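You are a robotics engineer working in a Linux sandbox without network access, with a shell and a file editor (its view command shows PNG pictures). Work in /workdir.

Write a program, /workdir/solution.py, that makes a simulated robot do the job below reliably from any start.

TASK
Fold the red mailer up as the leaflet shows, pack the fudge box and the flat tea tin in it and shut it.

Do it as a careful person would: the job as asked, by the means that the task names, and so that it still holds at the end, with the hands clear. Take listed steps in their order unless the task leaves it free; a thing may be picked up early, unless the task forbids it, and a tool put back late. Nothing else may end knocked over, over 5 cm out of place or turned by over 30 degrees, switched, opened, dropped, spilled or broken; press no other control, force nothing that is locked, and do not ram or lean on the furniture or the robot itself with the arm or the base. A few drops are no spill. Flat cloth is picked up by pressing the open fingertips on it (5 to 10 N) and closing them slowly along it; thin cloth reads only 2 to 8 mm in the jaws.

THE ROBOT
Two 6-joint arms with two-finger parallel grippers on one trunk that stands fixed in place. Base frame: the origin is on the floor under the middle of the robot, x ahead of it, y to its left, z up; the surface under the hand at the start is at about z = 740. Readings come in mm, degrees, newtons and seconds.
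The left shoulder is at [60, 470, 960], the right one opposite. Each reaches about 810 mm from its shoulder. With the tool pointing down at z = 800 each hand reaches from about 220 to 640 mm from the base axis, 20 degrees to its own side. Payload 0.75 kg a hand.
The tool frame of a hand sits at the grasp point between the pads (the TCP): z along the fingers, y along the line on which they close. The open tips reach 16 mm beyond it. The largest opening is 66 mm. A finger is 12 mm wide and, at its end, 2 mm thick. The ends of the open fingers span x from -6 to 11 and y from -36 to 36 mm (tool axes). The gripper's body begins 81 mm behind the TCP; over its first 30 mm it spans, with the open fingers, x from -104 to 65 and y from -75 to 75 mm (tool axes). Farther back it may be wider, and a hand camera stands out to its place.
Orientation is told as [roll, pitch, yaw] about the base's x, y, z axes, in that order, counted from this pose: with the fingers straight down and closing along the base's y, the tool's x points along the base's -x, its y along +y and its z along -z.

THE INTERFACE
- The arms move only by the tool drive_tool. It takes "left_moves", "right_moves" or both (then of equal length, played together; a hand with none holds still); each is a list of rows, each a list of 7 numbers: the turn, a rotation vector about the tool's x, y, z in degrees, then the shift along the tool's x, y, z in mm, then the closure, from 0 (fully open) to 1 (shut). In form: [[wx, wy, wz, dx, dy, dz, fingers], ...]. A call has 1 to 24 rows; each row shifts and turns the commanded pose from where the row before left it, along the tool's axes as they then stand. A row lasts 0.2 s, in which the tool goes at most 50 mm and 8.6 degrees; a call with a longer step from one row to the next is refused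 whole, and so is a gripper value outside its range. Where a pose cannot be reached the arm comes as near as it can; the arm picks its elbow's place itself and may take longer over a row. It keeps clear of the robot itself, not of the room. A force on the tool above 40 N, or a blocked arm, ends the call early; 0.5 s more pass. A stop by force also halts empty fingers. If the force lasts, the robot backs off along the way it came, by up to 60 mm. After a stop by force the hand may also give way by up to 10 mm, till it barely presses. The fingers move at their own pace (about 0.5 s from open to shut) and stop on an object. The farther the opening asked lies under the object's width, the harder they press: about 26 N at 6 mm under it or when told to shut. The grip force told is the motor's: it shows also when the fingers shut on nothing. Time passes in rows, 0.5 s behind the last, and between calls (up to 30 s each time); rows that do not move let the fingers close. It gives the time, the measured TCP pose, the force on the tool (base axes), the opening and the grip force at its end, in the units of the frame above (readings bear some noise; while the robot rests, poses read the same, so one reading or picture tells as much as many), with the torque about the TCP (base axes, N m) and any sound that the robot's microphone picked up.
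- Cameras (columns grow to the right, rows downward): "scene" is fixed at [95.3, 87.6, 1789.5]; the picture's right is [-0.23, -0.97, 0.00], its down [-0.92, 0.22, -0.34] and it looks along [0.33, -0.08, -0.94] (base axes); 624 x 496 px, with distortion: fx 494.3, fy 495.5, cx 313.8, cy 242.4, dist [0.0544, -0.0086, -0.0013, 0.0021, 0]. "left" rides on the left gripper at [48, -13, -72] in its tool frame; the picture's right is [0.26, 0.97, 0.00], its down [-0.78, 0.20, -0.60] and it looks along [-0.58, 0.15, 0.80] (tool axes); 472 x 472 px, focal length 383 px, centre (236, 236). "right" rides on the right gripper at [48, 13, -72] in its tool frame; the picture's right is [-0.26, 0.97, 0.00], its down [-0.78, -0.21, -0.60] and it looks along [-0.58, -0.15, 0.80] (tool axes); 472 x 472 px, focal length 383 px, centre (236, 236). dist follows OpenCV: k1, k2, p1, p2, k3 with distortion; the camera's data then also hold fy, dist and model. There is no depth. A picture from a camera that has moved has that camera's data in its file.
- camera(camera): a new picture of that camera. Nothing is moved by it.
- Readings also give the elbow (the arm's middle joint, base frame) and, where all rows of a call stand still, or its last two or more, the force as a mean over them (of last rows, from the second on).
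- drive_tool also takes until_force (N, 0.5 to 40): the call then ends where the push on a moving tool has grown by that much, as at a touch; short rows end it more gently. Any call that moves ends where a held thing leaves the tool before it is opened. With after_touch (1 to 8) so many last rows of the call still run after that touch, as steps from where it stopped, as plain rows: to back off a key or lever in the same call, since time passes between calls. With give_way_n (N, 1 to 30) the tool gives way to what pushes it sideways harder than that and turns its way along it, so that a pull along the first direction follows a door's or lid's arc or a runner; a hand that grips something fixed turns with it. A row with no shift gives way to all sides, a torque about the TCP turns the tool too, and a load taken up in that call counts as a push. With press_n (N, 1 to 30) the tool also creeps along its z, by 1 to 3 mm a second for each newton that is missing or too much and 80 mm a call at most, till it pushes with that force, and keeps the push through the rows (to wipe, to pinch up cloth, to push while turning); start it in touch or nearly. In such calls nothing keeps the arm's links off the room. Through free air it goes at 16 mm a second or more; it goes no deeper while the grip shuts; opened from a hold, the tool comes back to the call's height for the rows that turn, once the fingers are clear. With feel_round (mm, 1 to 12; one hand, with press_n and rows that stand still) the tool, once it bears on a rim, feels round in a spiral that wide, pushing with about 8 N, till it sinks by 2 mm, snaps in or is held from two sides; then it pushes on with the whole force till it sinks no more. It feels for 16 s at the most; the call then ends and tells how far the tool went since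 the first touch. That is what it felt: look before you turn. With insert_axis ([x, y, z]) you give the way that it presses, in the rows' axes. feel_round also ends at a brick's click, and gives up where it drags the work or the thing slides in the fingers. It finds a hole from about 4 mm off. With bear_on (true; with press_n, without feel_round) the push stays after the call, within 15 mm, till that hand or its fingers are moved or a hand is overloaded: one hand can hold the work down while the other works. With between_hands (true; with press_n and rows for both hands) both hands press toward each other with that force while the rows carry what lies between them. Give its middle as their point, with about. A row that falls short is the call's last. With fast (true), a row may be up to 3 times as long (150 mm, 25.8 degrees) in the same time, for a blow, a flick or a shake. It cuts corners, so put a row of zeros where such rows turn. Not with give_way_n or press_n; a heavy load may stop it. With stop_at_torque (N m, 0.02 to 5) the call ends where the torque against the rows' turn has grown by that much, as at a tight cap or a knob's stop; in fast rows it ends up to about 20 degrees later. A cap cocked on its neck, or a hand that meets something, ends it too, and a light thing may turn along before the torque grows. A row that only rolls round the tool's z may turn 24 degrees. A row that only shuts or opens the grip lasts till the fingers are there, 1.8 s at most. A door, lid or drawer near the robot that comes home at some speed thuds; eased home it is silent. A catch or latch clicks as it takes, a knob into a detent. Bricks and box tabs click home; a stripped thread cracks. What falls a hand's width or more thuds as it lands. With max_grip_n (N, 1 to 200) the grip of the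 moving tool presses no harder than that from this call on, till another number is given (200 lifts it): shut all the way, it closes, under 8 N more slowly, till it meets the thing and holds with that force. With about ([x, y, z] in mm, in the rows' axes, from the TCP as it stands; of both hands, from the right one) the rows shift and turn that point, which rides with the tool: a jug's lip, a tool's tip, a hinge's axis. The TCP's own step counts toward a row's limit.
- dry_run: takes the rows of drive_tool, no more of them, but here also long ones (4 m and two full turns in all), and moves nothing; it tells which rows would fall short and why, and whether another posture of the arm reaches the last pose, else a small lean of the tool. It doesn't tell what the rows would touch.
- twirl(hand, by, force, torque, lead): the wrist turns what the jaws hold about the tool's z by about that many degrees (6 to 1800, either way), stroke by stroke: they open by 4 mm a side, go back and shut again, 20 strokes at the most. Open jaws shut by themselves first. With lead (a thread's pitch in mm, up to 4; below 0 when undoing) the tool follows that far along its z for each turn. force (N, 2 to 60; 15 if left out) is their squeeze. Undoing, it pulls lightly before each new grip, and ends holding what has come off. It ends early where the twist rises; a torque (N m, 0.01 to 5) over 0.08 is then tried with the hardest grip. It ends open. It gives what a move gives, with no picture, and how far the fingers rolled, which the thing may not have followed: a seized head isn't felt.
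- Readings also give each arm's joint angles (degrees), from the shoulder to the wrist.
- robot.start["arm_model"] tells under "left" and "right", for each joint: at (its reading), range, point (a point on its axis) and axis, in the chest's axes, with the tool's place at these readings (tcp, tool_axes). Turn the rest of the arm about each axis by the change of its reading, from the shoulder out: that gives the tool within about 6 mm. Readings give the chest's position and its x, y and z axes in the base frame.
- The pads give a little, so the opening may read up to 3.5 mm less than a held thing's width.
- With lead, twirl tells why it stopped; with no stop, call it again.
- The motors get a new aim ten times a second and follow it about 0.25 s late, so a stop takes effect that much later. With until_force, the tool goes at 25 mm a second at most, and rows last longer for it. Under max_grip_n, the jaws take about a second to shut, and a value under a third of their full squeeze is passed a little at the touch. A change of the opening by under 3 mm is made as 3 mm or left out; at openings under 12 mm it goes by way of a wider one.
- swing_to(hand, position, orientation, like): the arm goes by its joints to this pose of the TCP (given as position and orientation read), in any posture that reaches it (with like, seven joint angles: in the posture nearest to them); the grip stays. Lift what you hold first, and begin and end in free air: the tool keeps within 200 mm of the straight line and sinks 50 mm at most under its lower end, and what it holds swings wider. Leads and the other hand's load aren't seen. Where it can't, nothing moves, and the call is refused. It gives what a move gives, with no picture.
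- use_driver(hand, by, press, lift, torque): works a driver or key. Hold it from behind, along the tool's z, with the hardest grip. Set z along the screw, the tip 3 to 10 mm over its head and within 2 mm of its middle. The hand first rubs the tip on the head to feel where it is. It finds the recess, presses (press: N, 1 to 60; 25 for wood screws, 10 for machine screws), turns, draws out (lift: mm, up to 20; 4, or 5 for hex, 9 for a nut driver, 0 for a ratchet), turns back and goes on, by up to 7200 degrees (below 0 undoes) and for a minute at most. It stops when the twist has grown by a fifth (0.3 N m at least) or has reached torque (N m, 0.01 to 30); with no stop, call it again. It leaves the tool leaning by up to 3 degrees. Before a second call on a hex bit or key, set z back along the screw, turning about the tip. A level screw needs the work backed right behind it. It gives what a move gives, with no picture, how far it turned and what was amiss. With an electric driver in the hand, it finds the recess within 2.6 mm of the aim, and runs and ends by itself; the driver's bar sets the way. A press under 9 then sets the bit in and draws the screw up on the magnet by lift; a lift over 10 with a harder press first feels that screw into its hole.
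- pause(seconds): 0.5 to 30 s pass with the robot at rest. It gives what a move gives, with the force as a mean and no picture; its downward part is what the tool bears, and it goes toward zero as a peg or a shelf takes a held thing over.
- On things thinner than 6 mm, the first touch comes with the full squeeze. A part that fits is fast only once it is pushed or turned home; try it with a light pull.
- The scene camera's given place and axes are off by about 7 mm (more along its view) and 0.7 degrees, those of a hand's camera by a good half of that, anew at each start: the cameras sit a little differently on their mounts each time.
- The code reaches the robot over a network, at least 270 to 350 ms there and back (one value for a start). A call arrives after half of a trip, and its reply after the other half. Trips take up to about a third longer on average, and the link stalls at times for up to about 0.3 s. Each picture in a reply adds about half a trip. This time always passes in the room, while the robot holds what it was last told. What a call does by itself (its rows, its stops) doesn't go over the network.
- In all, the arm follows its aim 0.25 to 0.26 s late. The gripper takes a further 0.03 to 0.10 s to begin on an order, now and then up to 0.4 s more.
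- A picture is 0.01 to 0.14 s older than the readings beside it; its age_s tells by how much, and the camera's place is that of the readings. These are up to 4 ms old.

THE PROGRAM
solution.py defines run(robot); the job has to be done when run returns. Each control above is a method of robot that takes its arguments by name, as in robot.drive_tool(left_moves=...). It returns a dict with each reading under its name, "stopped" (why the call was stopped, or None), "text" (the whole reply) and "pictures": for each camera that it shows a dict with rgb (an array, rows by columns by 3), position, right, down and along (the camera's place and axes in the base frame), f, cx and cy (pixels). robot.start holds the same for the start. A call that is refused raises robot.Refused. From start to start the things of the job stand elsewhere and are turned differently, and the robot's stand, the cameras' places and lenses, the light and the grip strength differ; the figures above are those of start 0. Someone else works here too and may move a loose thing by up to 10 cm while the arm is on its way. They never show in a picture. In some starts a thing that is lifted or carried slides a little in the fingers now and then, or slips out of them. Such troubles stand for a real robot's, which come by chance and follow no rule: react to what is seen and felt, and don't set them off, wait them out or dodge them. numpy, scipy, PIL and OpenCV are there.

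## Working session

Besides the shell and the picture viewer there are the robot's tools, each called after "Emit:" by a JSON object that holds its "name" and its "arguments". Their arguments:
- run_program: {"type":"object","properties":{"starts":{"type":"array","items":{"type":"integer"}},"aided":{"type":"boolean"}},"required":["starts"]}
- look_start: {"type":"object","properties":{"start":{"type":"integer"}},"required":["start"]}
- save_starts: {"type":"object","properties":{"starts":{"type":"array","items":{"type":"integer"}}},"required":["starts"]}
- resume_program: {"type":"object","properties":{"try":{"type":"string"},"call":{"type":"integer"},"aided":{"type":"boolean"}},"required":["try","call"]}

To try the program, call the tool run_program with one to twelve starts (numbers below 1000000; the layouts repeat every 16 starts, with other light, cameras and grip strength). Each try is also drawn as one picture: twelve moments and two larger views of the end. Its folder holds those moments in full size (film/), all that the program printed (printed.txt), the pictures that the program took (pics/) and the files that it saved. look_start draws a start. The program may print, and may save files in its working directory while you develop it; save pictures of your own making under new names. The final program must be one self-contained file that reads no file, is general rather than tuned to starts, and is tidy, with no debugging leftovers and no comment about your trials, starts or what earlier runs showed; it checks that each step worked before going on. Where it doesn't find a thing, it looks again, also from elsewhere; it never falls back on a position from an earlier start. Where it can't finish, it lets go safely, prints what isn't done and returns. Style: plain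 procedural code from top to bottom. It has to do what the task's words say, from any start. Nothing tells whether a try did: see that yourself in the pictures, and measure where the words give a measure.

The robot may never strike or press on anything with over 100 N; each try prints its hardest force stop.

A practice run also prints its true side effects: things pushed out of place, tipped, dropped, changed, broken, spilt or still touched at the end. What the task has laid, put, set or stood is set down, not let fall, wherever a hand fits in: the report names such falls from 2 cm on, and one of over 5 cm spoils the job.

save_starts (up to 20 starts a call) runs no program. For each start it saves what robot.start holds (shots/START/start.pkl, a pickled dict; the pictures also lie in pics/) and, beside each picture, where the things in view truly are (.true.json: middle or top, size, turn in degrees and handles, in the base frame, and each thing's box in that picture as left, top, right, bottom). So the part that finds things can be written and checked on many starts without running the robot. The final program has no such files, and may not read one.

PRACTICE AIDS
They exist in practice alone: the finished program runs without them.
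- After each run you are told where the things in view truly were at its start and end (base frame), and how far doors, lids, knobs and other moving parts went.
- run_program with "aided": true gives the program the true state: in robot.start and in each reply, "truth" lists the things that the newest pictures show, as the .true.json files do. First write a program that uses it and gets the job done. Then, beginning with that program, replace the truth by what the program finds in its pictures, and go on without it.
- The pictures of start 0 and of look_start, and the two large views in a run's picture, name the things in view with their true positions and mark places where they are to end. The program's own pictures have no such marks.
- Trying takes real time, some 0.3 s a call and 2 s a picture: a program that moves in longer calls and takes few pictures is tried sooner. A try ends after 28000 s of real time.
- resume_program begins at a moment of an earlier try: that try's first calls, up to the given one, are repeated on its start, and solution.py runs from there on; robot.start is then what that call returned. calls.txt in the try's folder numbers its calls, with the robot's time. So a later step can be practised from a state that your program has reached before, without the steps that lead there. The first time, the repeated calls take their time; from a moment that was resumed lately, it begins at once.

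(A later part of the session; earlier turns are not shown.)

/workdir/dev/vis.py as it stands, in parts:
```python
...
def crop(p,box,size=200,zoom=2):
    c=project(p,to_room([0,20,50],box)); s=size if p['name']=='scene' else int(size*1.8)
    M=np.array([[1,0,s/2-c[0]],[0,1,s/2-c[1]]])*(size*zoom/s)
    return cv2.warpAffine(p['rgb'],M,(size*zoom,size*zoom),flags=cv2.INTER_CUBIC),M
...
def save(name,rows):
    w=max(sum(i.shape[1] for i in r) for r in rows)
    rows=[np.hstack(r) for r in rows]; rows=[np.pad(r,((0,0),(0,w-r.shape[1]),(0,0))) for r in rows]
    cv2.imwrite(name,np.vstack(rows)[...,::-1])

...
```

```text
truly, parts that move: red mailer left wall top turns from 90 (shut) to 0 (open) degrees: -0 at the start, -3.6 to 98.3 on the way, 93.1 at the end; red mailer left inner wall turns from 90 (shut) to 0 (open) degrees: -0 at the start, -0 to 109.6 on the way, 86.2 at the end; red mailer left outer wall turns from 90 (shut) to 0 (open) degrees: -0 at the start, -3.2 to 91 on the way, 89.5 at the end; red mailer left back ear turns from 90 (shut) to 0 (open) degrees: 0 at the start, -23.8 to 160 on the way, 89.4 at the end; red mailer left front ear turns from 90 (shut) to 0 (open) degrees: -0 at the start, -26.1 to 167.5 on the way, 89.4 at the end; red mailer left lid wing turns from 90 (shut) to 0 (open) degrees: 0 at the start, -1.1 to 162.2 on the way, 88.9 at the end; red mailer back wall turns from 90 (shut) to 0 (open) degrees: -0 at the start, -0 to 145.1 on the way, 91.2 at the end; red mailer right wall top turns from 90 (shut) to 0 (open) degrees: -0 at the start, -1.2 to 95.1 on the way, 93.2 at the end
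The mailer is folded, packed and shut.

start 4021: the program ran to its end; ended at 1739 s after 616 calls; force stops 0; side effects: none; picture: runs/096_start4021/film.png
truly, at the start (base frame, mm): red mailer middle [357.0, 87.0, 741.0], turned -74.0 degrees; fudge box middle [500.0, 326.0, 748.0], turned 103.0 degrees; red mailer inside top [361.0, 89.0, 743.0], turned -74.0 degrees; flat tea tin middle [343.0, -228.0, 748.0], turned -18.0 degrees; red mailer right outer wall middle [389.0, -26.0, 741.0], turned to -0.0 degrees (shut 90.0, open 0.0); red mailer right front ear middle [310.0, -37.0, 741.0], turned to -0.0 degrees (shut 90.0, open 0.0); red mailer right wall top middle [397.0, -57.0, 741.0], turned to -0.0 degrees (shut 90.0, open 0.0); red mailer right inner wall middle [406.0, -87.0, 741.0], turned to -0.0 degrees (shut 90.0, open 0.0); red mailer left lid wing middle [484.0, 225.0, 741.0], turned to 0.0 degrees (shut 90.0, open 0.0); red mailer left back ear middle [404.0, 212.0, 741.0], turned to 0.0 degrees (shut 90.0, open 0.0); red mailer right back ear middle [462.0, 5.0, 741.0], turned to 0.0 degrees (shut 90.0, open 0.0); red mailer front wall middle [280.0, 66.0, 741.0], turned to 0.0 degrees (shut 90.0, open 0.0); red mailer left wall top middle [317.0, 232.0, 741.0], turned to -0.0 degrees (shut 90.0, open 0.0); red mailer left inner wall middle [308.0, 262.0, 741.0], turned to -0.0 degrees (shut 90.0, open 0.0); red mailer left outer wall middle [325.0, 201.0, 741.0], turned to -0.0 degrees (shut 90.0, open 0.0); red mailer back wall middle [435.0, 109.0, 741.0], turned to -0.0 degrees (shut 90.0, open 0.0)
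truly, at the end (base frame, mm): red mailer right wall top middle [380.0, -87.0, 799.0], turned to 93.0 degrees (shut 90.0, open 0.0); red mailer left wall top middle [385.0, 84.0, 799.0], turned to 92.7 degrees (shut 90.0, open 0.0); red mailer right outer wall middle [380.0, -90.0, 771.0], turned to 89.5 degrees (shut 90.0, open 0.0); red mailer left outer wall middle [385.0, 87.0, 771.0], turned to 89.5 degrees (shut 90.0, open 0.0); red mailer right lid wing middle [381.0, -79.0, 776.0], turned to 89.1 degrees (shut 90.0, open 0.0); red mailer left lid wing middle [386.0, 76.0, 776.0], turned to 89.1 degrees (shut 90.0, open 0.0); red mailer right inner wall middle [380.0, -83.0, 771.0], turned to 86.3 degrees (shut 90.0, open 0.0); red mailer left inner wall middle [385.0, 80.0, 771.0], turned to 86.6 degrees (shut 90.0, open 0.0); red mailer lid middle [383.0, -2.0, 797.0], turned to 91.3 degrees (shut 90.0, open 0.0); red mailer front wall middle [331.0, 0.0, 770.0], turned to 89.2 degrees (shut 90.0, open 0.0); red mailer tuck flap middle [334.0, 0.0, 770.0], turned to 88.2 degrees (shut 90.0, open 0.0); red mailer back wall middle [433.0, -3.0, 771.0], turned to 91.2 degrees (shut 90.0, open 0.0)
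truly, parts that move: red mailer right outer wall turns from 90 (shut) to 0 (open) degrees: -0 at the start, -0.1 to 90.9 on the way, 89.5 at the end; red mailer right front ear turns from 90 (shut) to 0 (open) degrees: -0 at the start, -24.8 to 166.7 on the way, 89.4 at the end; red mailer right wall top turns from 90 (shut) to 0 (open) degrees: -0 at the start, -1 to 95.3 on the way, 93 at the end; red mailer right inner wall turns from 90 (shut) to 0 (open) degrees: -0 at the start, -0 to 110.3 on the way, 86.3 at the end; red mailer left lid wing turns from 90 (shut) to 0 (open) degrees: 0 at the start, -1.5 to 164.6 on the way, 89.1 at the end; red mailer left back ear turns from 90 (shut) to 0 (open) degrees: 0 at the start, -23.2 to 162 on the way, 89.4 at the end; red mailer right back ear turns from 90 (shut) to 0 (open) degrees: 0 at the start, -31 to 162.1 on the way, 89.4 at the end; red mailer front wall turns from 90 (shut) to 0 (open) degrees: 0 at the start, 0 to 145.6 on the way, 89.2 at the end
The mailer is folded, packed and shut.

start 4022: the program ran to its end; ended at 1512 s after 541 calls; force stops 0; side effects: none; picture: runs/096_start4022/film.png
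truly, at the start (base frame, mm): red mailer middle [243.0, 26.0, 741.0], turned -56.0 degrees; fudge box middle [300.0, 352.0, 748.0], turned -93.0 degrees; red mailer inside top [247.0, 28.0, 743.0], turned -56.0 degrees; flat tea tin middle [224.0, -394.0, 748.0], turned 105.0 degrees; red mailer lid middle [376.0, 114.0, 741.0], turned to -0.0 degrees (shut 90.0, open 0.0); red mailer left lid wing middle [322.0, 196.0, 741.0], turned to 0.0 degrees (shut 90.0, open 0.0); red mailer back wall middle [310.0, 70.0, 741.0], turned to -0.0 degrees (shut 90.0, open 0.0); red mailer left back ear middle [250.0, 159.0, 741.0], turned to 0.0 degrees (shut 90.0, open 0.0); red mailer tuck flap middle [439.0, 155.0, 741.0], turned to -0.0 degrees (shut 90.0, open 0.0); red mailer right lid wing middle [431.0, 32.0, 741.0], turned to 0.0 degrees (shut 90.0, open 0.0); red mailer left outer wall middle [178.0, 124.0, 741.0], turned to -0.0 degrees (shut 90.0, open 0.0); red mailer right back ear middle [368.0, -20.0, 741.0], turned to 0.0 degrees (shut 90.0, open 0.0); red mailer right inner wall middle [343.0, -125.0, 741.0], turned to -0.0 degrees (shut 90.0, open 0.0); red mailer right wall top middle [326.0, -99.0, 741.0], turned to -0.0 degrees (shut 90.0, open 0.0); red mailer right outer wall middle [308.0, -72.0, 741.0], turned to -0.0 degrees (shut 90.0, open 0.0); red mailer right front ear middle [237.0, -107.0, 741.0], turned to -0.0 degrees (shut 90.0, open 0.0)
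truly, at the end (base frame, mm): red mailer left wall top middle [379.0, 82.0, 799.0], turned to 93.5 degrees (shut 90.0, open 0.0); red mailer right wall top middle [377.0, -88.0, 799.0], turned to 93.6 degrees (shut 90.0, open 0.0); red mailer left outer wall middle [379.0, 85.0, 771.0], turned to 89.5 degrees (shut 90.0, open 0.0); red mailer right outer wall middle [377.0, -92.0, 771.0], turned to 89.5 degrees (shut 90.0, open 0.0); red mailer left lid wing middle [379.0, 74.0, 776.0], turned to 88.9 degrees (shut 90.0, open 0.0); red mailer left inner wall middle [379.0, 78.0, 771.0], turned to 85.8 degrees (shut 90.0, open 0.0); red mailer right lid wing middle [378.0, -81.0, 776.0], turned to 88.9 degrees (shut 90.0, open 0.0); red mailer right inner wall middle [377.0, -85.0, 771.0], turned to 85.7 degrees (shut 90.0, open 0.0); red mailer lid middle [378.0, -3.0, 797.0], turned to 91.3 degrees (shut 90.0, open 0.0); red mailer front wall middle [326.0, -3.0, 770.0], turned to 89.2 degrees (shut 90.0, open 0.0); red mailer back wall middle [429.0, -4.0, 771.0], turned to 91.3 degrees (shut 90.0, open 0.0); mailer leaflet middle [712.0, 103.0, 873.0], turned -87.0 degrees
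truly, parts that move: red mailer lid turns from 90 (shut) to 0 (open) degrees: -0 at the start, -22.5 to 91.4 on the way, 91.3 at the end; red mailer left lid wing turns from 90 (shut) to 0 (open) degrees: 0 at the start, -0.5 to 162.2 on the way, 88.9 at the end; red mailer back wall turns from 90 (shut) to 0 (open) degrees: -0 at the start, -0 to 145 on the way, 91.3 at the end; red mailer left back ear turns from 90 (shut) to 0 (open) degrees: 0 at the start, -23.4 to 161.2 on the way, 89.4 at the end; red mailer tuck flap turns from 90 (shut) to 0 (open) degrees: -0 at the start, -2.1 to 130.4 on the way, 88.2 at the end; red mailer right lid wing turns from 90 (shut) to 0 (open) degrees: 0 at the start, 0 to 163.7 on the way, 88.9 at the end; red mailer left outer wall turns from 90 (shut) to 0 (open) degrees: -0 at the start, -2.7 to 90.5 on the way, 89.5 at the end; red mailer right back ear turns from 90 (shut) to 0 (open) degrees: 0 at the start, -31.6 to 162 on the way, 89.4 at the end
The mailer is folded, packed and shut.

start 4023: the program ran to its end; ended at 1716 s after 627 calls; force stops 0; side effects: none; picture: runs/096_start4023/film.png
truly, at the start (base frame, mm): red mailer middle [391.0, 13.0, 741.0], turned 27.0 degrees; fudge box middle [254.0, 391.0, 748.0], turned -82.0 degrees; red mailer inside top [389.0, 17.0, 743.0], turned 27.0 degrees; flat tea tin middle [283.0, -297.0, 748.0], turned 84.0 degrees; red mailer right lid wing middle [407.0, 200.0, 741.0], turned to 0.0 degrees (shut 90.0, open 0.0); red mailer tuck flap middle [286.0, 223.0, 741.0], turned to -0.0 degrees (shut 90.0, open 0.0); red mailer lid middle [320.0, 156.0, 741.0], turned to -0.0 degrees (shut 90.0, open 0.0); red mailer right back ear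 middle [452.0, 132.0, 741.0], turned to 0.0 degrees (shut 90.0, open 0.0); red mailer left front ear middle [330.0, -106.0, 741.0], turned to -0.0 degrees (shut 90.0, open 0.0); red mailer left outer wall middle [286.0, -39.0, 741.0], turned to -0.0 degrees (shut 90.0, open 0.0); red mailer back wall middle [355.0, 85.0, 741.0], turned to -0.0 degrees (shut 90.0, open 0.0); red mailer front wall middle [427.0, -59.0, 741.0], turned to 0.0 degrees (shut 90.0, open 0.0); red mailer left wall top middle [257.0, -54.0, 741.0], turned to -0.0 degrees (shut 90.0, open 0.0); red mailer left inner wall middle [229.0, -68.0, 741.0], turned to -0.0 degrees (shut 90.0, open 0.0); red mailer right outer wall middle [496.0, 66.0, 741.0], turned to -0.0 degrees (shut 90.0, open 0.0); red mailer left back ear middle [260.0, 36.0, 741.0], turned to 0.0 degrees (shut 90.0, open 0.0)
truly, at the end (base frame, mm): red mailer left wall top middle [382.0, 90.0, 799.0], turned to 93.1 degrees (shut 90.0, open 0.0); red mailer right wall top middle [385.0, -80.0, 799.0], turned to 93.6 degrees (shut 90.0, open 0.0); red mailer left outer wall middle [382.0, 93.0, 771.0], turned to 89.5 degrees (shut 90.0, open 0.0); red mailer left lid wing middle [383.0, 82.0, 776.0], turned to 89.1 degrees (shut 90.0, open 0.0); red mailer left inner wall middle [382.0, 86.0, 771.0], turned to 86.2 degrees (shut 90.0, open 0.0); red mailer right outer wall middle [385.0, -84.0, 771.0], turned to 89.5 degrees (shut 90.0, open 0.0); red mailer right lid wing middle [385.0, -72.0, 776.0], turned to 88.9 degrees (shut 90.0, open 0.0); red mailer right inner wall middle [385.0, -76.0, 771.0], turned to 85.7 degrees (shut 90.0, open 0.0); red mailer lid middle [384.0, 5.0, 797.0], turned to 91.3 degrees (shut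 90.0, open 0.0); red mailer front wall middle [331.0, 4.0, 770.0], turned to 89.2 degrees (shut 90.0, open 0.0); red mailer tuck flap middle [334.0, 4.0, 769.0], turned to 88.2 degrees (shut 90.0, open 0.0); red mailer back wall middle [434.0, 6.0, 771.0], turned to 91.2 degrees (shut 90.0, open 0.0)
truly, parts that move: red mailer right lid wing turns from 90 (shut) to 0 (open) degrees: 0 at the start, -0.5 to 161.5 on the way, 88.9 at the end; red mailer tuck flap turns from 90 (shut) to 0 (open) degrees: -0 at the start, -0.2 to 129 on the way, 88.2 at the end; red mailer lid turns from 90 (shut) to 0 (open) degrees: -0 at the start, -27 to 91.4 on the way, 91.3 at the end; red mailer right back ear turns from 90 (shut) to 0 (open) degrees: 0 at the start, -32 to 161 on the way, 89.4 at the end; red mailer left front ear turns from 90 (shut) to 0 (open) degrees: -0 at the start, -27.6 to 166 on the way, 89.4 at the end; red mailer left outer wall turns from 90 (shut) to 0 (open) degrees: -0 at the start, -3.4 to 90.6 on the way, 89.5 at the end; red mailer back wall turns from 90 (shut) to 0 (open) degrees: -0 at the start, -0.1 to 145.1 on the way, 91.2 at the end; red mailer front wall turns from 90 (shut) to 0 (open) degrees: 0 at the start, 0 to 146.3 on the way, 89.2 at the end
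The mailer is folded, packed and shut.
```

```bash
cd /workdir && cmp solution.py final_096.py && echo same && wc -l solution.py && python3 -m py_compile solution.py && echo ok && grep -n "open(\|truth\|pickle\|np.load\|imwrite\|\.save(" solution.py; ls runs | tail -14
```

```text
same
1923 solution.py
ok
095_start3010
095_start3011
096_start4012
096_start4013
096_start4014
096_start4015
096_start4016
096_start4017
096_start4018
096_start4019
096_start4020
096_start4021
096_start4022
096_start4023
```

View /workdir/runs/096_start4019/film.png

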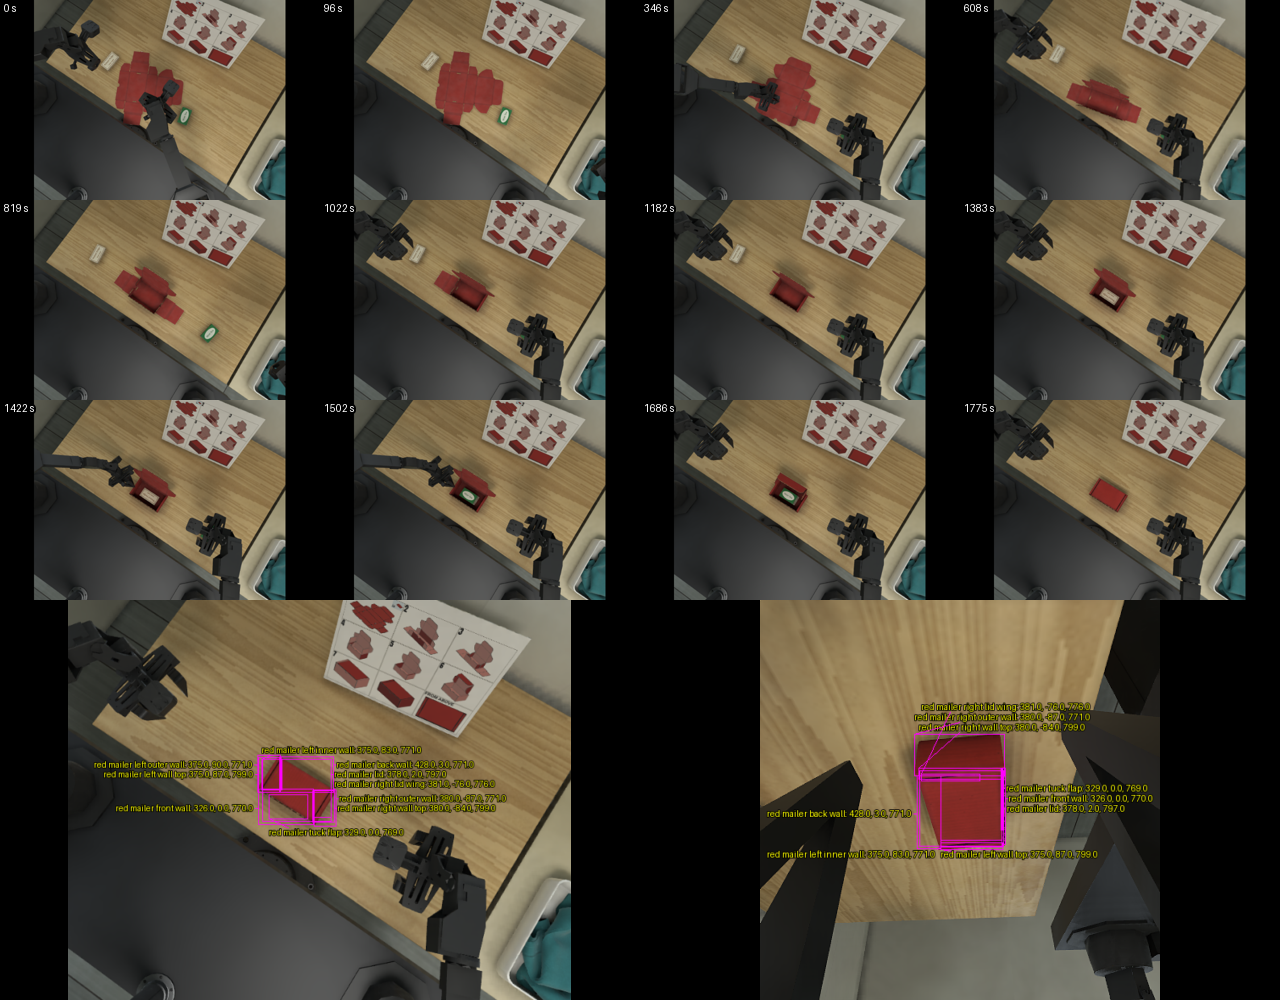

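```bash
cd /workdir && for d in runs/096_start40*; do echo "== $d"; cat $d/printed.txt | cut -c1-200 | head -20; done; ls runs/096_start4019
```

```text
== runs/096_start4012
The mailer is folded, packed and shut.
== runs/096_start4013
The mailer is folded, packed and shut.
== runs/096_start4014
The mailer is folded, packed and shut.
== runs/096_start4015
The mailer is folded, packed and shut.
== runs/096_start4016
The flat mailer has stuck on its way.
Not yet done: packing the fudge box, since the fudge box is no longer where it was.
The mailer is folded, packed and shut.
== runs/096_start4017
The mailer is folded, packed and shut.
== runs/096_start4018
The flat mailer has stuck on its way.
Not yet done: packing the fudge box, since the fudge box is no longer where it was.
The mailer is folded, packed and shut.
== runs/096_start4019
Not yet done: packing the fudge box, since a move was stopped (stopped in row 7 (left hand): the held thing left the tool; the commanded pose is now the measured one).
The mailer is folded, packed and shut.
== runs/096_start4020
The mailer is folded, packed and shut.
== runs/096_start4021
The mailer is folded, packed and shut.
== runs/096_start4022
The mailer is folded, packed and shut.
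== runs/096_start4023
The mailer is folded, packed and shut.
calls.txt
film
film.png
pics
printed.txt
solution.py
```

```bash
cd /workdir && python3 - <<'E'
from PIL import Image
import glob
ims=[]
for d in sorted(glob.glob('runs/096_start40*')):
    im=Image.open(d+'/film.png').convert('RGB')
    a=im.crop((640,400,960,600)); b=im.crop((960,400,1280,600))
    t=Image.new('RGB',(640,200)); t.paste(a,(0,0)); t.paste(b,(320,0)); ims.append(t)
W=Image.new('RGB',(1280,1200))
for i,t in enumerate(ims): W.paste(t,((i%2)*640,(i//2)*200))
W.save('/tmp/ends096.png')
E
```

```text
(no output)
```

View /tmp/ends096.png

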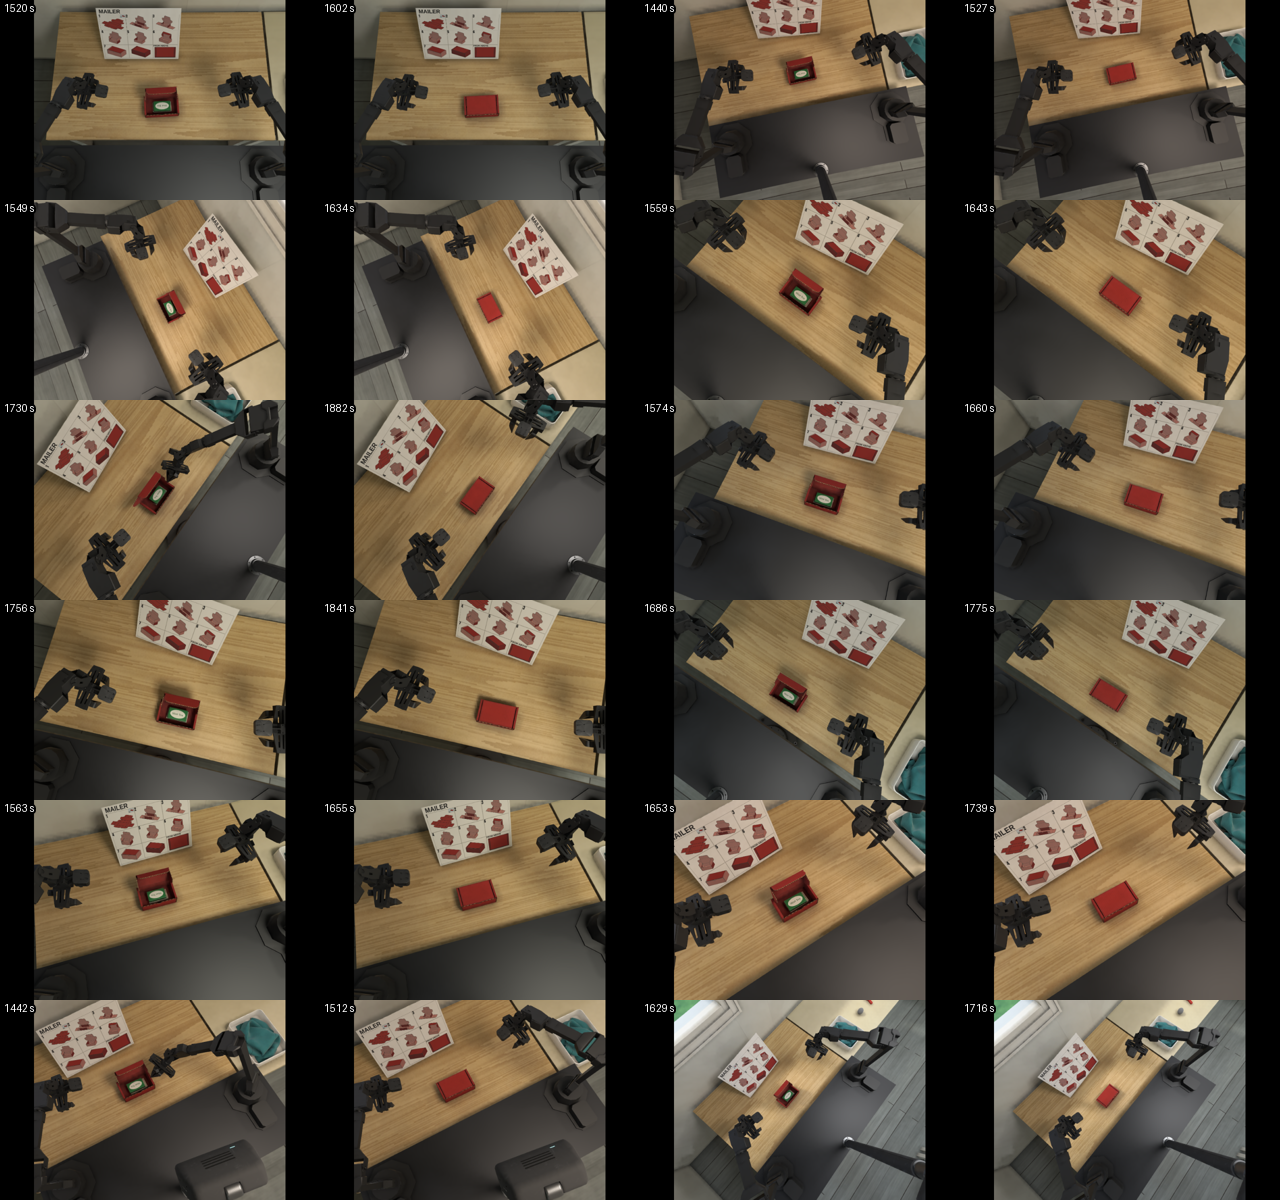

